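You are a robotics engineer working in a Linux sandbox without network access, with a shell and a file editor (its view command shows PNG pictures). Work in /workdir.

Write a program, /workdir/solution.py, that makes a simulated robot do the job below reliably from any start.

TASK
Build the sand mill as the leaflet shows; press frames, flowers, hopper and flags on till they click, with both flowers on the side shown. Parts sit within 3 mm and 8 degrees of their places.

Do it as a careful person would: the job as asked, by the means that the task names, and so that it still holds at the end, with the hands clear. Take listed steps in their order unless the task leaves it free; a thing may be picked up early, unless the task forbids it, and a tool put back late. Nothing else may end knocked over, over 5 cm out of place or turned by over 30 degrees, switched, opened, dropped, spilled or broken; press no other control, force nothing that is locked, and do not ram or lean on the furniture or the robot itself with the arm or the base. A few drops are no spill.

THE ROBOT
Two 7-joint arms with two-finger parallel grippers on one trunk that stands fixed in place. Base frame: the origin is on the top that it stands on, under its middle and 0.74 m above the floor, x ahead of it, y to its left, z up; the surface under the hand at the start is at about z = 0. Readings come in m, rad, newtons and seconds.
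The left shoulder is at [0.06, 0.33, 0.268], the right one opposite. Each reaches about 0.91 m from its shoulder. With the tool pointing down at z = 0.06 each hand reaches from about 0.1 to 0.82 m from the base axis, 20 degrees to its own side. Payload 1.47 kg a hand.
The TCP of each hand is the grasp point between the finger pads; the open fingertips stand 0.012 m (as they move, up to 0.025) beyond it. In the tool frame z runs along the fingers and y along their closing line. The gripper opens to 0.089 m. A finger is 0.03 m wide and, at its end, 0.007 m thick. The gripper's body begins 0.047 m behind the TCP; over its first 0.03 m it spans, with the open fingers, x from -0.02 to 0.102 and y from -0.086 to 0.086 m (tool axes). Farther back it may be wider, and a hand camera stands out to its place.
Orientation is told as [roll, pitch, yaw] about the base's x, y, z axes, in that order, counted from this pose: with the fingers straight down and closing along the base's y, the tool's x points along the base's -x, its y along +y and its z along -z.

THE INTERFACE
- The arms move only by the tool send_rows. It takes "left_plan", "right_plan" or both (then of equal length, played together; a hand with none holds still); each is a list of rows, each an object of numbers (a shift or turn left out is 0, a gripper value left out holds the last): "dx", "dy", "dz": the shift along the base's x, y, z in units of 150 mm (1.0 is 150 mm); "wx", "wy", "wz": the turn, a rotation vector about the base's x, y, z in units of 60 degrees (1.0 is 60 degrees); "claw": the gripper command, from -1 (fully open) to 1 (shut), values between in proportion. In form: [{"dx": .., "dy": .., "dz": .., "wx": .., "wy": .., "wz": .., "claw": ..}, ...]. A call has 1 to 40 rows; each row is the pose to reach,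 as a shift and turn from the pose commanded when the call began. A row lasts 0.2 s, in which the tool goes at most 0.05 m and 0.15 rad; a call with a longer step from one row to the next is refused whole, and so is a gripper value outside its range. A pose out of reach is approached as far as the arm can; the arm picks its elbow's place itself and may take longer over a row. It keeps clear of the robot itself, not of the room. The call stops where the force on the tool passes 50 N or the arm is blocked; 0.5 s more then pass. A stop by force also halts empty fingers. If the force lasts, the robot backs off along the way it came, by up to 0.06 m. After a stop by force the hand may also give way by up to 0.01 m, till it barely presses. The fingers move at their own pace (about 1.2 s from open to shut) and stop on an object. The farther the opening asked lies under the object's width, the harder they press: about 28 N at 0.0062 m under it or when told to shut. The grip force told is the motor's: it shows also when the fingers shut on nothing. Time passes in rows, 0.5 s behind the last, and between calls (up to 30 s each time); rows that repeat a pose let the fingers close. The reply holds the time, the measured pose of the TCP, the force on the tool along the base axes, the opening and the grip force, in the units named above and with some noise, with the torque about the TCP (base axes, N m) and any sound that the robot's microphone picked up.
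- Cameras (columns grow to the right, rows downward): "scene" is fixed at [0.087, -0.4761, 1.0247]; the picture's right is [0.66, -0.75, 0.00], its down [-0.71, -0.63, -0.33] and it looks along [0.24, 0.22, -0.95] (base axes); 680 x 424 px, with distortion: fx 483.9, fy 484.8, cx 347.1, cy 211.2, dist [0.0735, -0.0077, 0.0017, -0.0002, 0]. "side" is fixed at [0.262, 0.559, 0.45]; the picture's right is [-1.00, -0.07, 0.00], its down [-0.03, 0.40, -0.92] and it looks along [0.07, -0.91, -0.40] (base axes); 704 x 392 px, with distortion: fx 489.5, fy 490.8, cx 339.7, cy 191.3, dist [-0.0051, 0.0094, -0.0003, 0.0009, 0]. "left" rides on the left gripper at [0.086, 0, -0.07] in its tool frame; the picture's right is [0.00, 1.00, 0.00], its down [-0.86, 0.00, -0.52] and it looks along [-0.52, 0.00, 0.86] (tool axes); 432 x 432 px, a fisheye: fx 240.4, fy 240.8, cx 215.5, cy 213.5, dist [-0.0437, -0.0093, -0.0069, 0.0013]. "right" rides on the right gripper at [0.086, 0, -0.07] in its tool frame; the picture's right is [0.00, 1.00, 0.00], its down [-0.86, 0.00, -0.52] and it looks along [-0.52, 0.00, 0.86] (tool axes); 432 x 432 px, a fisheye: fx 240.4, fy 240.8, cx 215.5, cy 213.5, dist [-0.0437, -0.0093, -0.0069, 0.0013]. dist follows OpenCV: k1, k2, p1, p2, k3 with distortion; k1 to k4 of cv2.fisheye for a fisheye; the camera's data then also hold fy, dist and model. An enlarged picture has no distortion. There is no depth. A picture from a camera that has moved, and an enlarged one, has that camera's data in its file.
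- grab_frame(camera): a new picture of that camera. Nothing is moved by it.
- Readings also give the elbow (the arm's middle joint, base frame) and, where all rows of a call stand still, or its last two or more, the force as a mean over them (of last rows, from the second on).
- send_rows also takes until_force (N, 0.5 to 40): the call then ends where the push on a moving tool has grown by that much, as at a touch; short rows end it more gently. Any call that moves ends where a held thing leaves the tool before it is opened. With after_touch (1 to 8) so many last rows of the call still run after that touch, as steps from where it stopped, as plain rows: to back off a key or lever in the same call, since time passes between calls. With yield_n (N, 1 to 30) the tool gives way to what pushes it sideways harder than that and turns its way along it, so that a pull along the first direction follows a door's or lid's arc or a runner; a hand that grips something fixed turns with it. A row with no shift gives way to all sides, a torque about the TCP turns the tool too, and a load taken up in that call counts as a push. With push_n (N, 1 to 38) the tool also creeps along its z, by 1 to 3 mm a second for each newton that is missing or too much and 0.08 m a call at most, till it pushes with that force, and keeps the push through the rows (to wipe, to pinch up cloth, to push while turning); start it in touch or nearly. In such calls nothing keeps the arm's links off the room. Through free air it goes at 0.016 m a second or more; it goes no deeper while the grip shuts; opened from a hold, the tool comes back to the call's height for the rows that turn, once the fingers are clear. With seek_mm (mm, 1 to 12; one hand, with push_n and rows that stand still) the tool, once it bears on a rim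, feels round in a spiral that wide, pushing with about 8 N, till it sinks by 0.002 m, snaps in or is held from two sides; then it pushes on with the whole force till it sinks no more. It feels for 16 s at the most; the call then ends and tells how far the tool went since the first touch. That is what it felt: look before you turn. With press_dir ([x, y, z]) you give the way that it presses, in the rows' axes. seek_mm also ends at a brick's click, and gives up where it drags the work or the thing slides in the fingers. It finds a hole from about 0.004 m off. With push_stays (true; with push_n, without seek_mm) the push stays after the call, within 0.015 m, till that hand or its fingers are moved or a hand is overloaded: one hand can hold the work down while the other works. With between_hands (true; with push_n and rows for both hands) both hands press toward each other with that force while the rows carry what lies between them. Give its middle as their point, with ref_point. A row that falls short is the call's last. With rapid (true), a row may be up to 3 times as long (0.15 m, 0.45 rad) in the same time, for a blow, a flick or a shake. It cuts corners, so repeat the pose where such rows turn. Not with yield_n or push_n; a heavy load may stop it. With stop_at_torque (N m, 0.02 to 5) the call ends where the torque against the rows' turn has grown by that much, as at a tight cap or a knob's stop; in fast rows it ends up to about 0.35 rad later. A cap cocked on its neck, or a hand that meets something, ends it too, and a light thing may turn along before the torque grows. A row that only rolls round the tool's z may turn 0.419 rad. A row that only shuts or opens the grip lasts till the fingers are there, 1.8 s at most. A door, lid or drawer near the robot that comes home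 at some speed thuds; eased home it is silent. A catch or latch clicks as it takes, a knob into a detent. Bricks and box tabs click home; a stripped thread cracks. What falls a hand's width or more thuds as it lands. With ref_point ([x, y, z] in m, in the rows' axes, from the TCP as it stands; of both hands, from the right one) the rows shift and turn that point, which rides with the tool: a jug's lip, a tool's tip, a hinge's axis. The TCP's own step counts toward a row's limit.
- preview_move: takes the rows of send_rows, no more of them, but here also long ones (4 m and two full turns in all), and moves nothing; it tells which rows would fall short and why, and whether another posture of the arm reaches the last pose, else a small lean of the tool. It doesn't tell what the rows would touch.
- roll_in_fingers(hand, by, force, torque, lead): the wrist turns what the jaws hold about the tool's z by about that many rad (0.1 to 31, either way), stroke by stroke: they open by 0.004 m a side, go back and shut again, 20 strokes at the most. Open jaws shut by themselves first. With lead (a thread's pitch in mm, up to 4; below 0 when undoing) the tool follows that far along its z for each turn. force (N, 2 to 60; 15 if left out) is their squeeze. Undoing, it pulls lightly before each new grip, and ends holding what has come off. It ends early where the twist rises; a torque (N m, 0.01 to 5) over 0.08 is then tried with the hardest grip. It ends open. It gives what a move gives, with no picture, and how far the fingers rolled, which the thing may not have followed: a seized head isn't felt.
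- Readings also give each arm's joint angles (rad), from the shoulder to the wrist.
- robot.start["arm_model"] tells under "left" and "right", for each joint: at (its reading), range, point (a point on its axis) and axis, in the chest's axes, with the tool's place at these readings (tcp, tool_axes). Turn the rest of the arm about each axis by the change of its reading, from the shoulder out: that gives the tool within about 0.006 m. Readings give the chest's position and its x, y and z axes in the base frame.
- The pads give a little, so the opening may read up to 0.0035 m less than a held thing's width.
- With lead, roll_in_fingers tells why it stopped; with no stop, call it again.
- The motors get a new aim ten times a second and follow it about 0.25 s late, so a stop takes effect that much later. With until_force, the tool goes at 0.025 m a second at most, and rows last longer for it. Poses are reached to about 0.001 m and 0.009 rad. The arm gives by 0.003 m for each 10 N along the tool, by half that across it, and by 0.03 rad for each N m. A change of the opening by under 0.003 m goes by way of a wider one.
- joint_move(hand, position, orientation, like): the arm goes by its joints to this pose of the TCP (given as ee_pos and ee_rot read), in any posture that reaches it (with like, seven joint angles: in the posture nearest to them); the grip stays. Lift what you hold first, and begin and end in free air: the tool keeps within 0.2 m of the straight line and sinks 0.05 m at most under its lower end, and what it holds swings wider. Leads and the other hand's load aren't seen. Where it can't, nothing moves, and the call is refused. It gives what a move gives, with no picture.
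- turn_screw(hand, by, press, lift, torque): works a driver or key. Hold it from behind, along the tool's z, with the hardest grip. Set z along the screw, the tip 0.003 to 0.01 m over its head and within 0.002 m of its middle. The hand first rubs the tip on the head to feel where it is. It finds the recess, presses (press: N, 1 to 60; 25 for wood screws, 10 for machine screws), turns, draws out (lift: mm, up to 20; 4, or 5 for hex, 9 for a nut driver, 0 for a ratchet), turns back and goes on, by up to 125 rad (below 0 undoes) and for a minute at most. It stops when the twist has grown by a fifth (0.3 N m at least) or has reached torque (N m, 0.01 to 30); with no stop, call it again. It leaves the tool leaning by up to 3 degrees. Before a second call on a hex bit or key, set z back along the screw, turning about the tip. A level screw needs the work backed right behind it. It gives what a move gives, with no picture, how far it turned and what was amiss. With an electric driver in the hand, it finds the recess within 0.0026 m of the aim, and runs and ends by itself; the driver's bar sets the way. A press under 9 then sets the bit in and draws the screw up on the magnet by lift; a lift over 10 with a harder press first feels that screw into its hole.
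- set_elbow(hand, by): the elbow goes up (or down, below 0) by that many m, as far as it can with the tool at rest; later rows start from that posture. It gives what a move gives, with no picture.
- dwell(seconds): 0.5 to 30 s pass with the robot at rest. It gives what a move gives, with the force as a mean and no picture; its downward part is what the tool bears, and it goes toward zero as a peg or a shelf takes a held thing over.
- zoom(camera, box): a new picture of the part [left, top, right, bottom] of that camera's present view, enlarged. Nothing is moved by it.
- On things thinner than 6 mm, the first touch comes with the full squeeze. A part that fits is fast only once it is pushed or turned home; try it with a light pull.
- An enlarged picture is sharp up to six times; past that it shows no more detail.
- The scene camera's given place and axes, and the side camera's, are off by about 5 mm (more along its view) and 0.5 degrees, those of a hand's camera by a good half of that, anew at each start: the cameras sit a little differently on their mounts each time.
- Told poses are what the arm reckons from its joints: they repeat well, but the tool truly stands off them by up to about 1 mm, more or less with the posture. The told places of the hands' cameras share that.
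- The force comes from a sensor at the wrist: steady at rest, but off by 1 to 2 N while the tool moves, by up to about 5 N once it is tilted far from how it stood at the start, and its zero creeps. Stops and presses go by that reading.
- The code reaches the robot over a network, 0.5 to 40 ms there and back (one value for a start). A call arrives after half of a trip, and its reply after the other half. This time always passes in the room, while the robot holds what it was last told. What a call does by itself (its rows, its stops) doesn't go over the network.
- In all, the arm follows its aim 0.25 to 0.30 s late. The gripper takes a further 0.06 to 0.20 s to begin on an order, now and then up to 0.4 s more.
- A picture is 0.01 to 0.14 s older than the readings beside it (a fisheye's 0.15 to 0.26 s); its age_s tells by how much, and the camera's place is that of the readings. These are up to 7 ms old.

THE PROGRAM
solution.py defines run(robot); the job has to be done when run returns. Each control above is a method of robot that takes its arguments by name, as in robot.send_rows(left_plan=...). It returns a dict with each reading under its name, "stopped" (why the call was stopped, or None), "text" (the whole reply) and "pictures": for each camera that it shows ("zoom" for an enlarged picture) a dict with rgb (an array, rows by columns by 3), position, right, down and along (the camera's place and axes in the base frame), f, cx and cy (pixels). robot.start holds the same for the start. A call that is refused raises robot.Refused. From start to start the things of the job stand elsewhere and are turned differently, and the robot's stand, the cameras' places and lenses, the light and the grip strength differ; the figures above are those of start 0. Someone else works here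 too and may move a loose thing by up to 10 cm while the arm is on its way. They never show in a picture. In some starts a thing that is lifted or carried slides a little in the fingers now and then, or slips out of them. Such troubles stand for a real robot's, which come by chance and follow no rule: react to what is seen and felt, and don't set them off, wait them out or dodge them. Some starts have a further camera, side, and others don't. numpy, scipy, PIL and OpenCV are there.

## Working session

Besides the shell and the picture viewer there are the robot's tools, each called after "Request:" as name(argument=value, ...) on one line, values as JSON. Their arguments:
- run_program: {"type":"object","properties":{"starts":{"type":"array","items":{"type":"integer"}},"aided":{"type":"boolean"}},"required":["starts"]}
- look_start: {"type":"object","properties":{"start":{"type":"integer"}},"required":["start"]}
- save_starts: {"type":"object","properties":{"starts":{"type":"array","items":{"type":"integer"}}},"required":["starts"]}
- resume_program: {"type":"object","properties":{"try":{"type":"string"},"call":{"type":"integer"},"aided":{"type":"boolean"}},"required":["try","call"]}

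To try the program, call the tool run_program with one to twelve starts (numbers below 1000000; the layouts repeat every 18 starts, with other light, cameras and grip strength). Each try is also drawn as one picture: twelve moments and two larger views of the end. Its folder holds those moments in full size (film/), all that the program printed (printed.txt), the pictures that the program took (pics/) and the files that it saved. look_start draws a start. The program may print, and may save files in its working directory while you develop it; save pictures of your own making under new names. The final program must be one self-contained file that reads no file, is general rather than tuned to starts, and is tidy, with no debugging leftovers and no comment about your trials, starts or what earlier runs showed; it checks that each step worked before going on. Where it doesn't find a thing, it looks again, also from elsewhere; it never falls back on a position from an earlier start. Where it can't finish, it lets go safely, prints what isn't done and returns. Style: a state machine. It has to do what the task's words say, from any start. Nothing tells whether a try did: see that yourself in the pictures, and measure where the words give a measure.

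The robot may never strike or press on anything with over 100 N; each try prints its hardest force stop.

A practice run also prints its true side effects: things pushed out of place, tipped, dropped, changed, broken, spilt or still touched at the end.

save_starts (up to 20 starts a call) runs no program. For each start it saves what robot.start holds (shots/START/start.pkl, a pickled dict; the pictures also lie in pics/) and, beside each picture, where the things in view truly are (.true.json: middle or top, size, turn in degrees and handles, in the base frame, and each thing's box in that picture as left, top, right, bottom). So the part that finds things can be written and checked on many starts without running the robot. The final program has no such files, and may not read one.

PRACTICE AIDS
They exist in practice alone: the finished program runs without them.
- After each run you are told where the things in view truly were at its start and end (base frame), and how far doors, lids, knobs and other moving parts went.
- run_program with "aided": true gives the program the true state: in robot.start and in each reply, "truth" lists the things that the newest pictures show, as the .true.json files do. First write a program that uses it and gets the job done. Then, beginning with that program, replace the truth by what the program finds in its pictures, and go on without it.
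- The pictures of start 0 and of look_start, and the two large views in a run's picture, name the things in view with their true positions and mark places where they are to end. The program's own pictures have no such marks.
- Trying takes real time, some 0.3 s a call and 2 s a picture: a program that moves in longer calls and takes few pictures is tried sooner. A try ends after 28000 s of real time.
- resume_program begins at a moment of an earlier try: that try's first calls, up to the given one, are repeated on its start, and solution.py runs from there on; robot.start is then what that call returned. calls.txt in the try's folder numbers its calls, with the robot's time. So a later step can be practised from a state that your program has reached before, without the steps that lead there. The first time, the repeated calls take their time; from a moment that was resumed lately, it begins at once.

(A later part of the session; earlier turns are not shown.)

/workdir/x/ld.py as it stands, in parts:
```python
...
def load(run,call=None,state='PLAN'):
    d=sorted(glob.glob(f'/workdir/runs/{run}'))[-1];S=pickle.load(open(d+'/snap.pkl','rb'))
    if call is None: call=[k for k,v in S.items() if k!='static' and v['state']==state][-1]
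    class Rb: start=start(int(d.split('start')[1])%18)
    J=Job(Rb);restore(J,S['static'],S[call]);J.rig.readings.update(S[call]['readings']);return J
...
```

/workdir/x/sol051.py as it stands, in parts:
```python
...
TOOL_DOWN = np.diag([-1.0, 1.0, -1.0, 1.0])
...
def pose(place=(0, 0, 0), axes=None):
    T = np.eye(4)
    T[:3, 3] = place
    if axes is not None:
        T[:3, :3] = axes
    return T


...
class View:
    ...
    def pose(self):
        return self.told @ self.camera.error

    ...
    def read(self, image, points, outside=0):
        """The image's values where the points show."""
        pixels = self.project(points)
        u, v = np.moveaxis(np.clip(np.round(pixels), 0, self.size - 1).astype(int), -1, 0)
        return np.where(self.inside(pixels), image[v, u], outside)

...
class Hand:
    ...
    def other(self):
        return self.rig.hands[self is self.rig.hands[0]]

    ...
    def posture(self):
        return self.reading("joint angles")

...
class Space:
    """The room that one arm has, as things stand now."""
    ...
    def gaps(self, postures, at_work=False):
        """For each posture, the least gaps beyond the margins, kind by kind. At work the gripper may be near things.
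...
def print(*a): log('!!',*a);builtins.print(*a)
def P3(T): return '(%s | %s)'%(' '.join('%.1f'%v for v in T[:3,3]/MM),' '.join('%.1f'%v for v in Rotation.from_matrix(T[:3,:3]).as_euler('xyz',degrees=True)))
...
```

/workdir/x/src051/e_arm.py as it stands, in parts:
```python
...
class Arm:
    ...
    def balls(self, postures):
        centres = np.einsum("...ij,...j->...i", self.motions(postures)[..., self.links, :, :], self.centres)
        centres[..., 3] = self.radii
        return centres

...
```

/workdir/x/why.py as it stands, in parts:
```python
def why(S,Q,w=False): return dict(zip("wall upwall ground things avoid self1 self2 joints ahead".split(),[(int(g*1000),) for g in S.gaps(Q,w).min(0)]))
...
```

View /workdir/runs/051_start133/film.png

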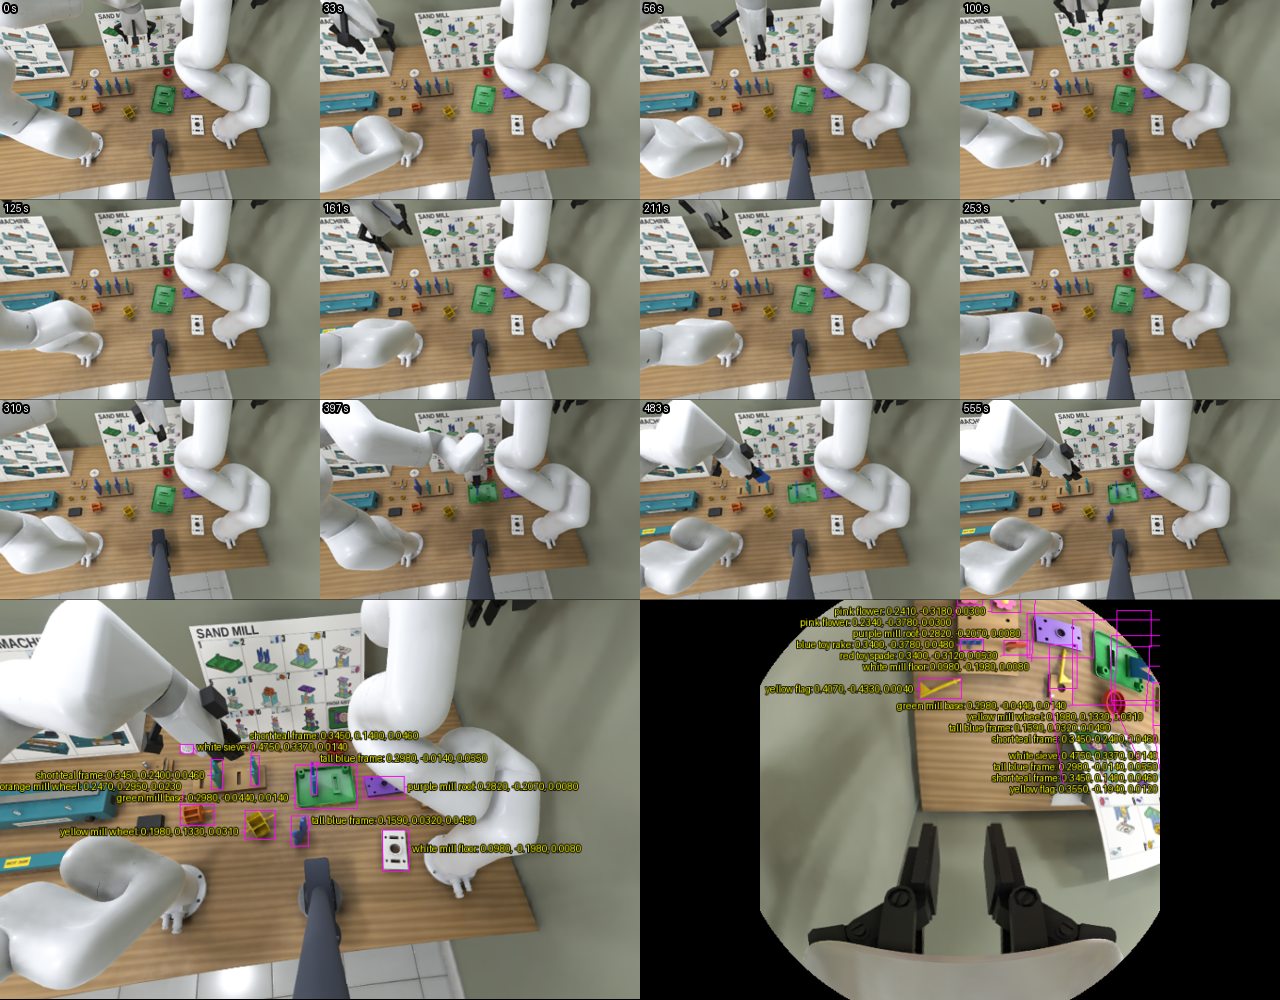

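```bash
cd /workdir && cat src/l_look.py
```

```text
# ---------------------------------------------------------------------------
# Looking
# ---------------------------------------------------------------------------

IN_FINGERS = (2, 0.5, 3, 0.7, 2.5, 2)             # how a held part may be off, in the tool's axes
IN_MILL = (1.5, 1.5, 0.3, 0.03, 0.03, 1)          # how the parts of the mill may be off together
OTHER_ARM = (1.5, 1.5, 1.5, 0.2, 0.2, 0.2)        # how one arm may be off the other
# For each hand the stations of a survey: x of the spot looked at and the azimuth of the look.
STATIONS = {"left": ((0.4, 0), (0.2, 150), (0.2, -140), (0.33, -70)),
            "right": ((0.2, -150), (0.4, 20), (0.18, 140), (0.33, -50))}


class Eyes:
    """Keeps the world's model true to the pictures."""

    def __init__(self, rig, world):
        self.rig, self.world = rig, world
        self.surveys = 0
        self.stale = True   # whether something has gone astray since the last survey

    def close_views(self, points, worker=None, margin=8 * MM):
        """Enlarged views of the points from both hands. Places in them count as the working hand reckons them."""
        views = []
        for hand in self.rig.hands:
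            view = self.rig.close_view(hand, points, margin)
            if view:
                view.sigma = OTHER_ARM if hand.other is worker else view.sigma
                views.append(view)
        return views

    def peer(self, points):
        """Bring a hand to where it looks at the points from close by, and take enlarged views of them."""
        target, cover = points.mean(0), triangles_of(part.piece for part in self.world.mill)
        for hand in sorted(self.rig.hands, key=lambda hand: norm(hand.arm.shoulder - target) + bool(hand.load)):
            tools = (hand.looking(target, azimuth, elevation, distance) for distance in (0.26, 0.36, 0.48)
                     for elevation in (60, 75) for azimuth in (0, -50, 50, -100, 100, 180))
            if visit(self.world, hand, (tool for tool in tools if hand.view_from(tool).shows(points, cover).mean() > 0.7)):
                break
        return self.close_views(points)

    def stations(self):
        """Take the hands from station to station over the table, and yield the hand that has got to one."""
        world, (left, right) = self.world, self.rig.hands
        middle = (world.low[1] + 0.35) / 2
        visit(world, left, [left.looking(np.array([0.3, 0.25, 0]), azimuth, 70, 0.48) for azimuth in (-20, 20, -60)])
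        for hand, ys in ((right, np.linspace(middle, world.low[1] + 0.2, 4)), (left, np.linspace(0.3, middle + 0.1, 4))):
            for y, (x, azimuth) in zip(ys, STATIONS[hand.name]):
                azimuth += 50 * self.surveys
                if visit(world, hand, [hand.looking(np.array([x, y, 0]), azimuth + aside, elevation, 0.46 / math.sin(elevation * DEG))
                                       for aside in (0, 30, -30, 60, -60) for elevation in (72, 62)]):
                    yield hand

    def green_view(self, hand, view):
        """An enlarged picture of the largest green patch in a hand's view."""
        boxes = cv2.connectedComponentsWithStats(view.mask("green").astype(np.uint8))[2][1:]
        if not len(boxes):
            return []
        left, top, width, height, _ = boxes[boxes[:, 4].argmax()].tolist()
        box = np.clip([left - 12, top - 12, left + width + 12, top + height + 12], 0, view.size[0])
        return [self.rig.picture("zoom", hand, box=box.tolist())]

    def calibrate(self, base, wide, close):
        """Learn how the hands' cameras sit, from the base seen from all round and from each hand's own fingers."""
        bodies = [body_of(base, 5)] + [Body([(FINGERS, hand.first_pose)], (0.3, 0.2, 0.4, 0.2, 0.2, 0.2), only_in=hand.first_view)
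                                       for hand in self.rig.hands]
        for views, reach in ((wide, 8 * MM), (close, 3 * MM), (close, 1.5 * MM)):
            fit(bodies, views + [hand.first_view for hand in self.rig.hands], reach=reach,
                cameras=[hand.camera for hand in self.rig.hands])
            bodies[0] = second_thoughts(BASE, bodies[0].pose, views, [])
        base.pose = bodies[0].pose

    def survey(self):
        """Look the whole table over, and find the mill and the loose parts."""
        world, wide, close = self.world, [], []
        for hand in self.stations():
            wide.append(self.rig.wide_view(hand))
            close += [] if world.fixtures else self.green_view(hand, wide[-1])
        self.surveys += 1
        if len(wide) < 4:
            raise Lost("the hands could not get round the table")
        if not world.fixtures:
            world.low, world.high = table_corners(wide)
        region = (VOLUME[..., 2] < 0.11) & (world.wall_gaps(VOLUME) > 0) & (VOLUME[..., 0] > world.low[0]) & (VOLUME[..., 1] < 0.55)
        for hand in self.rig.hands:
            region &= np.linalg.norm((VOLUME - hand.arm.shoulder)[..., :2], axis=-1) > 0.07
        for leaflet in world.fixtures[:1]:
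            behind, aside, _ = np.moveaxis(apply(turn(EY * -30 * DEG) @ inv(leaflet.pose), VOLUME), -1, 0)
            region &= (behind < -8 * MM) | (np.abs(aside) > 0.21)
        for part in world.mill:
            region |= np.linalg.norm(VOLUME - part.middle, axis=-1) < 0.1
        if not world.fixtures:
            base = Finder(wide, region).find(BASE)
            if not base:
                raise Lost("the base was not found")
            self.calibrate(base, wide, close)
            world.loose = [base] + [part for part in world.loose if part.kind is not BASE]
        finder = Finder(wide, region, self.close_views)
        self.take_stock(finder)
        if not world.fixtures:
            self.find_fixtures(finder)
        self.stale = False

    def take_stock(self, finder):
        """Keep what is still where it was, and search for the rest of the kit."""
        world = self.world
        if world.mill and not finder.confirms(world.mill[0], world.mill[1:]):
            base = finder.find(BASE)
            if not base:
                raise Lost("the base was not found")
            world.site = finder.found.pop().pose
        sure = [part for part in world.mill + world.loose
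                if finder.confirms(part, [other for other in world.things if norm(other.middle - part.middle) > 0])]
        doubtful = [seat for seat in world.seats
                    if seat.filled and not any(norm(part.middle - world.seated(seat).middle) == 0 for part in sure)]
        for part in sure:
            finder.note(part)
        world.loose = [part for part in world.loose if part in sure]
        known = [part.kind for part in world.mill + world.loose + [hand.load for hand in self.rig.hands if hand.load]]
        finds = [(kind, not world.fixtures and finder.find(kind) or finder.find(kind, self.peer))
                 for kind in KIT for _ in range(kind.count - known.count(kind))]
        world.loose += [part for _, part in finds if part]
        for seat in doubtful:
            if not any(seat in above.bearers for above in world.seats if above.filled and above not in doubtful):
                stray, merit = finder.search(seat.kind, usual_turns(seat.kind), self.close_views)
                if merit > SURELY_SEEN and all(norm(stray.middle - part.middle) > 22 * MM for part in world.mill[1:]):
                    finder.note(stray)
                    world.loose.append(stray)
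                    seat.filled = False
        for seat, part in itertools.product(world.open_seats if world.mill else [], list(world.loose)):
            if part.kind is seat.kind and all(bearer.filled for bearer in seat.bearers) and seat.takes(part, world.site):
                world.loose.remove(part)
                seat.filled = True
        missing = [kind.name for kind, part in finds if not part]
        if missing and (self.surveys < 2 or not world.fixtures):
            raise Lost("not found: " + ", ".join(missing))

    def find_fixtures(self, finder):
        """Place the leaflet, the holders of the frames and of the tools, and whatever else stands about."""
        world = self.world
        holders = []
        for holder, kinds, span in ((RACK, (TALL_FRAME, SHORT_FRAME), 148 * MM), (STAND, (SPADE, RAKE), 66 * MM)):
            places = [part.pose[:3, 3] * (1, 1, 0) for part in world.loose if part.kind in kinds]
            if norm(np.ptp(places, axis=0) - EY * span) > 15 * MM:
                world.loose = [part for part in world.loose if part.kind not in kinds]
                raise Lost(f"the {holder.name} was not found")
            holders.append(Part(holder, pose(np.mean(places, 0))))
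        world.fixtures = [finder.leaflet(world.base)] + holders
        finder.note(world.fixtures[0])
        world.clutter = finder.clutter((0.16, world.low[1] + 0.03), world.high - 0.03)
        world.ground = 0.0

    def measure(self, bodies, views, others, may_roll=True):
        """Fit the bodies, and make sure that the pictures do show them there. All but the first may be hidden."""
        first = bodies[0]
        for reach in (3 * MM, 7 * MM):
            fit(bodies, views, others, reach)
            if first.pieces[0][0] is FLAG:
                first.pieces = [(FLAG, rolled_right(first.pose, views, others, may_roll))]
            cover = triangles_of([piece for body in bodies for piece in body.pieces] + others)
            doubtful = [body for body in bodies if (body is first or body.points > 60)
                        and body.score < max(0.42, 0.85 - colour_share(body.pieces, views, cover))]
            if not doubtful:
                return
        raise Lost(f"the {doubtful[0].pieces[0][0].name} is not where it was expected")

    def locate(self, hand, part):
        """Measure a loose part's pose anew for the hand that is above it. If that fails, the part is forgotten."""
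        self.world.loose.remove(part)
        views, others = self.close_views(part.skin, hand, 12 * MM), [other.piece for other in self.world.things]
        body = body_of(part)
        self.measure([body], views, others)
        if part.kind is not FLAG:
            body = second_thoughts(part.kind, body.pose, views, others)
        part.pose = body.pose
        self.world.loose.append(part)

    def held(self, hand, views, others):
        """A hand's part as a body for a fit. If it fits badly, it may have slid in the fingers or swung between them."""
        kind, pads = hand.load.kind, hand.pose @ shift(z=15 * MM)

        def body(angle=0, slide=(0, 0, 0)):
            slip = pose(np.array(slide) * MM) @ turn(EY * angle * DEG, 15 * MM * EZ)
            return Body([(kind, hand.pose @ slip @ hand.hold)], IN_FINGERS, pads)

        def score(*slip):
            trial = body(*slip)
            fit([trial], views, others, 3 * MM)
            return trial.score

        if (unmoved := score()) > 0.62:
            return body()
        slips = itertools.product((0, -10, 10, -20, 20), ((0, 0, 0), (0, 0, 6), (-6, 0, 0), (6, 0, 0)))
        scores = {(): unmoved + 0.1, **{slip: score(*slip) for slip in slips}}
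        return body(*max(scores, key=scores.get))

    def offered(self, hand):
        """The pose of the part that the other hand holds out, as this hand reckons it."""
        giver = hand.other
        views = self.close_views(apply(giver.pose @ giver.hold, giver.load.kind.skin), hand, 12 * MM)
        body = self.held(giver, views, [])
        body.sigma = np.hypot(body.sigma, 1)
        self.measure([body], views, [])
        giver.hold = inv(giver.pose) @ body.pose
        return body.pose

    def bearers(self, seat, site):
        """What bears a seat as a body, and the rest of the mill."""
        filled = [other for other in self.world.seats if other.filled]
        body = Body([(other.kind, site @ other.local) for other in seat.bearers], IN_MILL, pose((site @ seat.local)[:3, 3]))
        return body, [(other.kind, site @ other.local) for other in filled if other not in seat.bearers and other is not seat]

    def sight(self, hand, seat, site):
        """Measure how a hand holds its part. Returns the site that the seat's bearers tell."""
        points = np.concatenate([apply(T, seat.kind.skin) for T in (hand.pose @ hand.hold, site @ seat.local)])
        views, (bearers, rest) = self.close_views(points, hand, 30 * MM), self.bearers(seat, site)
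        held = self.held(hand, views, bearers.pieces + rest)
        self.measure([held, bearers], views, rest, may_roll=False)
        hand.hold = inv(hand.pose) @ held.pose
        return bearers.pose @ inv(seat.bearers[0].local)

    def inspect(self, hand, seat):
        """Measure the part that should be in a seat. Returns it, and the site that its bearers tell."""
        part, (bearers, rest) = self.world.seated(seat), self.bearers(seat, self.world.site)
        body = Body([part.piece], (2, 2, 2, 3, 3, 3))
        self.measure([body, bearers], self.close_views(part.skin, hand, 30 * MM), rest)
        return Part(seat.kind, body.pose), bearers.pose @ inv(seat.bearers[0].local)

    def watch(self, hand, pieces, avoid):
        """Put a hand where it sees the pieces well, from another side than the working hand does."""
        worker = hand.other
        points = np.concatenate([apply(T, kind.skin[spread(kind.skin, kind.radius / 5)]) for kind, T in pieces])
        target = points.mean(0)
        cover = np.r_[triangles_of(pieces + near(self.world.things, target, 0.2)),
                      apply(worker.pose, box_triangles(gripper_boxes(worker.width)))]
        own = box_triangles(gripper_boxes(hand.width)[:-2])
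        first_ray = unit(target - (worker.pose @ worker.mount)[:3, 3])

        def merit(tool):
            view = hand.view_from(tool)
            view.balls, ray = worker.arm.balls(worker.posture), target - view.eye
            ahead = unit(ray) @ view.pose[:3, 2] > math.cos(20 * DEG)
            crossing = min(0.8, norm(np.cross(unit(ray), first_ray)))
            return ahead * view.shows(points, np.r_[cover, apply(tool, own)]).mean() * crossing / max(0.35, norm(ray))

        tools = [hand.looking(target + 25 * MM * EZ, azimuth, elevation, distance) for azimuth in (-90, -60, -120, -30, -150, -5)
                 for elevation in (20, 32, 45) for distance in (0.34, 0.26, 0.42)]
        merits = np.array([merit(tool) for tool in tools])
        present = 1.4 * merit(hand.pose)
        visit(self.world, hand, [tools[i] for i in np.argsort(-merits) if merits[i] > present], avoid)
```

```bash
cd /workdir && cat x/why.py; cat > x/t12.py <<'E'
exec(open('x/ld.py').read())
J=load('051_start133',132);h=J.hands[1];w=J.world
print(h.posture.round(3),P3(h.pose@TOOL_DOWN),w.low,w.high,h.arm.limits.round(2).tolist())
S=Space(w,h,h.other.balls())
print((S.gaps(h.posture[None])*1000).round(1),why(S,h.posture[None]))
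print(h.arm.balls(h.posture).round(3))
E
OMP_NUM_THREADS=1 timeout 200 python3 x/t12.py; head -20 runs/051_start133/calls.txt; cat src/e_arm.py src/h_world.py
```

```text
def why(S,Q,w=False): return dict(zip("wall upwall ground things avoid self1 self2 joints ahead".split(),[(int(g*1000),) for g in S.gaps(Q,w).min(0)]))
def explain(S,poses):
    Q=S.arm.postures(poses[0])
    if not Q: print('   no IK')
    for q in Q:
        p=S.arm.follow(q,[T for A,B in zip(poses,poses[1:]) for T in line(A,B,.03,.2)])
        print('   ',q,'nofollow'*(p is None),{k:v for k,v in why(S,q[None] if p is None else p,True).items() if v[0]<5})
[-1.995 -1.068  1.021  1.799  0.916  1.913  2.225] (483.2 -392.3 345.8 | 0.0 0.0 0.1) [-0.116 -0.478] [0.688 1.106] [[-2.1, 2.1], [-1.45, 2.06], [-3.05, 3.05], [-0.05, 3.16], [-3.05, 3.05], [0.0, 3.11], [-3.05, 3.05]]
[[ -23.5  100.9  305.3 1000.    14.7  137.9  170.4    0.5 -163.4]] {'wall': (-23,), 'upwall': (100,), 'ground': (305,), 'things': (1000,), 'avoid': (14,), 'self1': (137,), 'self2': (170,), 'joints': (0,), 'ahead': (-163,)}
[[ 0.06  -0.33  -0.025  0.07 ]
 [ 0.06  -0.33   0.04   0.064]
 [ 0.06  -0.33   0.078  0.061]
 [ 0.06  -0.33   0.116  0.056]
 [ 0.06  -0.33   0.154  0.053]
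 [ 0.06  -0.33   0.192  0.052]
 [ 0.06  -0.33   0.23   0.053]
 [ 0.06  -0.33   0.268  0.055]
 [ 0.096 -0.347  0.268  0.06 ]
 [ 0.133 -0.363  0.268  0.06 ]
 [ 0.15  -0.313  0.297  0.056]
 [ 0.144 -0.253  0.326  0.056]
 [ 0.129 -0.188  0.355  0.056]
 [ 0.144 -0.144  0.38   0.054]
 [ 0.201 -0.127  0.433  0.056]
 [ 0.162 -0.136  0.478  0.056]
 [ 0.211 -0.149  0.518  0.052]
 [ 0.288 -0.164  0.534  0.052]
 [ 0.328 -0.19   0.529  0.045]
 [ 0.349 -0.227  0.544  0.04 ]
 [ 0.352 -0.279  0.559  0.037]
 [ 0.36  -0.331  0.576  0.04 ]
 [ 0.393 -0.366  0.593  0.046]
 [ 0.437 -0.332  0.593  0.05 ]
 [ 0.46  -0.362  0.592  0.047]
 [ 0.483 -0.392  0.516  0.046]
 [ 0.483 -0.392  0.551  0.046]
 [ 0.483 -0.392  0.586  0.046]]
1 5.7 s joint_move
2 8.8 s joint_move
3 10.7 s joint_move
4 12.6 s joint_move
5 33.1 s joint_move
6 34.1 s dwell
7 34.1 s grab_frame
8 34.2 s zoom
9 38.1 s joint_move
10 39.1 s dwell
11 39.2 s grab_frame
12 39.2 s zoom
13 41.6 s joint_move
14 42.6 s dwell
15 42.6 s grab_frame
16 42.7 s zoom
17 44.8 s joint_move
18 45.8 s dwell
19 45.9 s grab_frame
20 46.0 s zoom
# ---------------------------------------------------------------------------
# The robot's shape and kinematics
# ---------------------------------------------------------------------------

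WIDE_OPEN = 88.8 * MM
# Boxes in mm (x, y and z, each from and to). A finger's count from its pad's tip, the others from the TCP.
FINGER_BOXES = np.array([(-15, 15, 0, 7, -38, 0), (-9, 9, 0, 12, -38, -10), (-15, 15, 3, 19, -54, -38),
                         (-10, 10, 10, 34, -69, -48)])
PALM_BOXES = np.array([(-22, 22, -53, 53, -77, -47), (-32, 32, -53, 53, -110, -77), (-39, 39, -50, 50, -150, -110),
                       (66, 104, -16, 16, -100, -58), (30, 80, -6, 6, -120, -85)])
JOINT_GIVE = np.array([0.8, 0.8, 1.2, 1.4, 1.4, 1.2, 1.2]) * 1e-3   # rad for each N m
# Balls in the base frame (centre and radius) that hold the stand between the arms.
TRUNK_BALLS = np.array([(0, 0, 0.02, 0.055), (0, 0, 0.06, 0.055), (0, 0, 0.1, 0.045), (0.045, 0, 0.105, 0.04),
                        *((-0.015 - 0.012 * i, 0, 0.14 + 0.04 * i, 0.035) for i in range(16))])


def tip_reach(width):
    """How far the fingertips stand beyond the TCP: their linkage swings on an arc."""
    return math.sqrt((55 * MM) ** 2 - (width / 2 - 8.9 * MM) ** 2) - 30 * MM


def fingers_mesh():
    """The open fingers as the hand's own camera sees them."""
    tip = tip_reach(WIDE_OPEN) / MM
    pads = prism(oblong(15, 3.5), tip - 36, tip).copies((0,), (-49.1, 49.1))
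    return pads + prism(oblong(9, 2), tip - 36, tip - 10).copies((0,), (-54.6, 54.6))


FINGERS = Kind("fingers", "dark", fingers_mesh(), 2, [])


def gripper_boxes(width):
    """The gripper at that opening as boxes in the tool frame: n x 3 axes x (from, to)."""
    finger = FINGER_BOXES.reshape(-1, 3, 2) * MM + np.array([0, width / 2, tip_reach(width)])[:, None]
    other = finger.copy()
    other[:, 1] = -finger[:, 1, ::-1]
    links = np.array([(-10, 10), (-42, 42), (-85, -44)]) * MM + np.outer(EY, (-width / 2, width / 2))
    return np.concatenate([finger, other, [links], PALM_BOXES.reshape(-1, 3, 2) * MM])


def swept_boxes(width, back=0.0, room=1.0):
    """The gripper's boxes with some room round them, drawn out by a way back along the fingers."""
    boxes = gripper_boxes(width)
    margins = np.full((len(boxes), 3), 4 * MM)
    margins[[0, 1, 4, 5]] = (1.2 * MM, 1.2 * MM, 0.7 * MM)
    return boxes + margins[..., None] * (-room, room) - np.outer(EZ, (back, 0))


def box_corners(boxes):
    return np.array([corner for box in boxes for corner in itertools.product(*box)])


def box_triangles(boxes, margin=0.0):
    return np.concatenate([
        prism(oblong(*(np.ptp(box[:2], axis=1) / 2 + margin)) + box[:2].mean(1), box[2, 0] - margin,
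              box[2, 1] + margin).triangles for box in boxes])


def box_balls(boxes, size):
    """Balls that fill the boxes, one for each cell of about that size."""
    balls = []
    for box in boxes:
        cells = np.ceil(np.ptp(box, axis=1) / size - 1e-6).astype(int)
        side = np.ptp(box, axis=1) / cells
        centres = box[:, 0] + (np.indices(cells).reshape(3, -1).T + 0.5) * side
        balls.append(np.c_[centres, np.full(len(centres), 0.42 * norm(side))])
    return np.concatenate(balls)


def box_distance(boxes, points):
    """For each point, the distance to the nearest box (below 0 inside)."""
    beyond = np.abs(points[:, None] - boxes.mean(2)) - np.ptp(boxes, axis=2) / 2
    return (np.linalg.norm(np.maximum(beyond, 0), axis=2) + np.minimum(beyond.max(2), 0)).min(1)


def balls_at(T, balls):
    """The balls at one pose or at many."""
    centres = balls[:, :3] @ T[..., :3, :3].swapaxes(-1, -2) + T[..., None, :3, 3]
    return np.concatenate([centres, np.broadcast_to(balls[:, 3:], centres[..., :1].shape)], -1)


def ball_gaps(a, b):
    """The gaps between two sets of balls: ... x len(a) x len(b)."""
    p, q = a[..., :3], b[..., :3].swapaxes(-1, -2)
    squares = (p * p).sum(-1, keepdims=True) + (q * q).sum(-2, keepdims=True) - 2 * p @ q
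    return np.sqrt(np.abs(squares)) - a[..., None, 3] - b[..., None, :, 3]


class Arm:
    """One arm's kinematics. Postures are arrays of seven angles, and may come many at once."""

    def __init__(self, model, chest):
        self.known = np.array(model["at"])
        self.limits = np.array(model["range"])
        self.limits[:2] = self.limits[:2].clip([[-2.1], [-1.45]], 2.1)   # beyond these the arm folds over its own shoulder
        self.limits[5, 0] = 0                                            # the wrist keeps to one side of straight
        self.points = apply(chest, model["point"])
        self.axes = unit(np.array(model["axis"]) @ chest[:3, :3].T)
        self.tool = chest @ pose(model["tcp"], Rotation.from_matrix(np.array(model["tool_axes"]).T).as_matrix())
        self.shoulder, self.mirror = self.points[1], np.sign(self.axes[0, 2])
        self._crosses = np.array([np.cross(np.eye(3), axis) for axis in self.axes])
        self._wrap_in_balls()

    def _wrap_in_balls(self):
        shoulder, upper, elbow, wrist, flange = self.points[[1, 2, 3, 5, 6]]
        rise, side, out, across = unit(upper - shoulder), *self.axes[[1, 3, 5]] * self.mirror
        fore = self.axes[4] * np.sign(self.axes[4] @ (wrist - elbow))
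        along = self.tool[:3, 2]
        balls = [(0, shoulder * [1, 1, 0] - 0.025 * EZ, 0.07)]
        balls += [(0, shoulder * [1, 1, share], r * MM) for share, r in zip(np.linspace(0.15, 1, 7), (64, 61, 56, 53, 52, 53, 55))]
        balls += [(1, shoulder + side * d, 0.06) for d in (0.04, 0.08)]
        balls += [(2, shoulder + rise * a + side * d, 0.056) for a, d in ((0.06, 0.075), (0.12, 0.045), (0.18, 0.005))]
        balls += [(3, upper - 0.06 * rise, 0.054), (3, elbow, 0.056), (3, elbow - 0.06 * out, 0.056)]
        balls += [(4, (elbow + wrist - 0.24 * fore) / 2 - 0.06 * out, 0.052), (4, wrist - 0.23 * fore - 0.025 * out, 0.052)]
        balls += [(5, wrist - fore * a - across * d, r) for a, d, r in (
            (0.19, 0, 0.045), (0.145, 0.005, 0.04), (0.1, 0.035, 0.037), (0.05, 0.06, 0.04), (0, 0.055, 0.046))]
        balls += [(6, wrist, 0.05), (6, (wrist + flange - 0.095 * along) / 2, 0.047)]
        balls += [(6, flange - along * a, 0.046) for a in (0.02, 0.055, 0.09)]
        self.links = np.array([link for link, _, _ in balls])
        self.centres = np.array([[*centre, 1] for _, centre, _ in balls])
        self.radii = np.array([radius for _, _, radius in balls])

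    def motions(self, postures):
        """How the foot and each link have moved from the known posture: ... x 8 x 4 x 4."""
        angles = (np.asarray(postures) - self.known)[..., None, None]
        joints = np.zeros(angles.shape[:-2] + (4, 4))
        joints[..., :3, :3] = np.sin(angles) * self._crosses + (1 - np.cos(angles)) * (self._crosses @ self._crosses)
        joints[..., :3, 3] = -np.einsum("...ij,...j->...i", joints[..., :3, :3], self.points)
        joints += np.eye(4)
        chain = [np.broadcast_to(np.eye(4), joints[..., 0, :, :].shape)]
        for i in range(7):
            chain.append(chain[-1] @ joints[..., i, :, :])
        return np.stack(chain, -3)

    def tool_at(self, postures):
        return self.motions(postures)[..., 7, :, :] @ self.tool

    def balls(self, postures):
        centres = np.einsum("...ij,...j->...i", self.motions(postures)[..., self.links, :, :], self.centres)
        centres[..., 3] = self.radii
        return centres

    def wrist_ahead(self, balls):
        """How far the wrist is out in front of the first joint's axis, told from the arm's balls."""
        side = unit(balls[..., np.argmax(self.links == 1), :3] - self.shoulder)
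        return self.mirror * np.cross(balls[..., np.argmax(self.links == 6), :3] - self.shoulder, side)[..., 2]

    def twists(self, links):
        """How the tool shifts and turns with each joint: ... x 7 x 6."""
        joints, tcp = links[..., :7, :3, :], (links[..., 7:, :, :] @ self.tool)[..., :3, 3]
        axes = (joints[..., :3] @ self.axes[..., None])[..., 0]
        points = (joints[..., :3] @ self.points[..., None])[..., 0] + joints[..., 3]
        return np.concatenate([np.cross(axes, tcp - points), axes], -1)

    def give(self, posture, force, lever):
        """The shift and turn by which the tool yields to a force that acts so far from the TCP."""
        links = self.motions(posture)
        J, along = self.twists(links), (links[7] @ self.tool)[:3, 2]
        wrench = np.r_[force, np.cross(lever, force)]
        yielding = J.T @ (JOINT_GIVE * (J @ wrench)) + wrench * np.repeat([0.17 * MM, 0.022], 3)
        return yielding[:3] + 0.11 * MM * along * (along @ force), yielding[3:]

    def leeway(self, postures):
        """How far each joint is from the nearer end of its range."""
        return np.minimum(postures - self.limits[:, 0], self.limits[:, 1] - postures)

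    def solve(self, goals, seeds, elbow_freedom=1.0):
        """Postures near the seeds that reach the goals, and which of them do so within the joints' ranges."""
        q = np.array(seeds, float)
        freedom = np.array([1, 1, elbow_freedom, 1, 1, 1, 1])
        for _ in range(14):
            links = self.motions(q)
            tools = links[:, 7] @ self.tool
            miss = np.c_[goals[..., :3, 3] - tools[:, :3, 3],
                         0.3 * rotvec(goals[..., :3, :3] @ tools[:, :3, :3].swapaxes(1, 2))]
            if np.abs(miss).max() < 1e-4:
                break
            J = self.twists(links) * np.repeat([1, 0.3], 3) * freedom[:, None]
            step = (J @ np.linalg.solve(J.swapaxes(1, 2) @ J + 1e-4 * np.eye(6), miss[..., None]))[..., 0] * freedom
            q += step / np.maximum(1, np.abs(step).max(1, keepdims=True) / 0.7)
        q[:, ::2] = wrap(q[:, ::2])
        return q, (self.leeway(q).min(1) > 0.02) & (np.abs(miss).max(1) < 1e-3)

    def follow(self, posture, poses):
        """The postures that rows through these poses lead to, or None if the arm cannot follow them."""
        path = [np.asarray(posture)]
        for T in poses:
            q, good = self.solve(T, path[-1:])
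            if not good[0] or np.abs(q[0] - path[-1]).max() > 0.45:
                return None
            path.append(q[0])

    def strain(self, q):
        """How awkward postures are."""
        return (0.8 * np.abs(q[..., 2]) + 0.25 * np.abs(q[..., 4]) + 0.08 * np.abs(q[..., 6])
                + 3 * np.maximum(0, 0.4 - self.leeway(q)).sum(-1) + 1.5 * np.maximum(0, 1.1 - q[..., 3]))

    def choices(self, goals, elbows=(0, -0.7, 0.7)):
        """For each of many goals some postures, and their strains: infinite where they do not reach it."""
        way = goals[:, :3, 3] - 0.2 * goals[:, :3, 2] - self.shoulder
        seeds = np.array([(heading(to) * self.mirror - 0.7 * elbow, 0, elbow, 2, roll, 1.2, 0)
                          for to in way for elbow in elbows for roll in (0, -1.6, 1.6)])
        goals = np.repeat(goals, 3 * len(elbows), 0)
        left_over = rotvec(self.tool_at(seeds)[:, :3, :3].swapaxes(1, 2) @ goals[:, :3, :3])[:, 2]
        seeds[:, 6] = left_over * np.sign(self.axes[6] @ self.tool[:3, 2])
        q, good = self.solve(goals, seeds, elbow_freedom=0.15)
        return q.reshape(len(way), -1, 7), np.where(good, self.strain(q), np.inf).reshape(len(way), -1)

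    def postures(self, goal):
        """The different postures that reach the goal, the easiest first."""
        (q,), (strains,) = self.choices(goal[None], (0, -0.6, 0.6, -1.2, 1.2))
        q = q[np.argsort(strains)[:np.isfinite(strains).sum()]]
        return q[~np.tril(np.abs(q[:, None] - q).max(2) < 0.3, -1).any(1)]


# ---------------------------------------------------------------------------
# What stands where
# ---------------------------------------------------------------------------

def best_run(values):
    """First and last index of the run of values with the greatest sum."""
    sums = np.r_[0, np.cumsum(values)]
    end = int(np.argmax(sums - np.minimum.accumulate(sums)))
    return int(np.argmin(sums[:end + 1])), end - 1


def table_corners(views):
    """The least and the greatest x and y of the table's top."""
    xs, ys = np.arange(-0.4, 1.0, 4 * MM), np.arange(-1.3, 1.3, 2 * MM)
    labels = np.array([view.read(view.labels, lattice(xs, ys, [0])[:, :, 0], COLOURS.index("dark")) for view in views])
    wood, wall = ((labels == COLOURS.index(name)).sum(0) for name in ("wood", "other"))
    table = 2 * wood > wall
    right, left = best_run(table[(xs > 0.1) & (xs < 0.6)].mean(0) - 0.2)
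    near, far = best_run(table[:, right:left].mean(1) - 0.1)
    return np.array([xs[near], ys[right]]), np.array([xs[far], ys[left]])


@dataclass(eq=False)
class Seat:
    """A part's place in the mill."""

    kind: Kind
    local: np.ndarray   # its pose in the base's frame
    bearers: list       # the seats of the parts that guide and bear it
    free: float         # so far out of the seat it is free of them
    drop: float = 0.0   # so far out it is let go; with 0 it is pressed in till it clicks
    filled: bool = False

    @property
    def clicks(self):
        return bool(self.bearers) and not self.drop

    @property
    def backed(self):
        """Whether pressing the part in would shove or tip the mill, were it not for the other hand."""
        return self.kind in (FLOWER, FLAG)

    def takes(self, part, site):
        """Whether the part sits as it should."""
        off, angle = self.kind.miss(part.pose, site @ self.local)
        return off < 2.8 * MM and angle < 7 * DEG


def leaflet_seats():
    """The seats in the leaflet's order. The base's sockets are on its +y side, and the flowers go on +x."""
    seats = []

    def add(kind, place, bearers, free, drop=0, axes=np.eye(4)):
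        seats.append(Seat(kind, pose(np.array(place) * MM) @ axes, bearers, free * MM, drop * MM))
        return seats[-1]

    across, level = turn(EZ * 90 * DEG), turn(EY * 90 * DEG)
    base = add(BASE, (0, 0, 0), [], 0)
    lower = [base] + [add(TALL_FRAME, (x, 0, 16), [base], 10, axes=across) for x in (-30, 30)]
    big_wheel = add(BIG_WHEEL, (0, 0, 55.6), lower, 51, 11, level)
    floor = add(FLOOR, (0, 0, 95.8), lower, 7.5, 5.5)
    upper = [floor] + [add(SHORT_FRAME, (x, 0, 107.8), [floor], 10, axes=across) for x in (-30, 30)]
    small_wheel = add(SMALL_WHEEL, (0, 0, 138.6), upper, 42, 11, level)
    roof = add(ROOF, (0, 0, 169.7), upper, 7.5, 5.5)
    add(FLOWER, (38, 0, 55.6), [big_wheel], 10, axes=level)
    add(FLOWER, (38, 0, 138.6), [small_wheel], 10, axes=level)
    hopper = add(HOPPER, (0, 0, 176.7), [roof], 9)
    add(RAKE, (62, 40, 5), [base], 23, 6)
    add(SPADE, (-62, 40, 5), [base], 23, 6)
    add(FLAG, (42, 0, 181.7), [roof, hopper], 9)
    add(FLAG, (-42, 0, 181.7), [roof, hopper], 9)
    add(SIEVE, (0, 0, 212), [roof, hopper], 12, 3)
    return seats


class World:
    """The table, with walls at its right and far edges, and the things on it."""

    def __init__(self, views):
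        for view in views:
            view.balance()
        self.low, self.high = table_corners(views)
        self.ground = 0.29   # all below is taken as filled until it has been looked at
        self.site = None     # where the mill is built
        self.tight = 0       # with 1 the present errand makes do with less room and odd grasps, with 2 with the least room
        self.berth = 0.0     # how much farther from the robot itself the arms keep after it has refused a move
        self.seats = leaflet_seats()
        self.loose, self.fixtures = [], []
        self.clutter = np.zeros((0, 3))

    def but(self, **changes):
        world = copy.copy(self)
        vars(world).update(changes)
        return world

    def without(self, *parts):
        return self.but(loose=[part for part in self.loose if part not in parts])

    def before(self, seat):
        """The world with the mill built up to that seat."""
        return self.but(seats=[replace(earlier, filled=True) for earlier in self.seats[:self.seats.index(seat)]])

    def seated(self, seat):
        return Part(seat.kind, self.site @ seat.local)

    def way_out(self, seat):
        return self.site[:3, 0] if seat.kind is FLOWER else EZ

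    @property
    def mill(self):
        return [self.seated(seat) for seat in self.seats if seat.filled]

    @property
    def base(self):
        return next(part for part in self.things if part.kind is BASE)

    @property
    def open_seats(self):
        return [seat for seat in self.seats if not seat.filled]

    @property
    def things(self):
        return self.mill + self.loose + self.fixtures

    def points(self):
        return np.concatenate([self.clutter] + [part.skin for part in self.things])

    def wall_gaps(self, points):
        return np.minimum(points[..., 1] - self.low[1], self.high[0] - points[..., 0])
```

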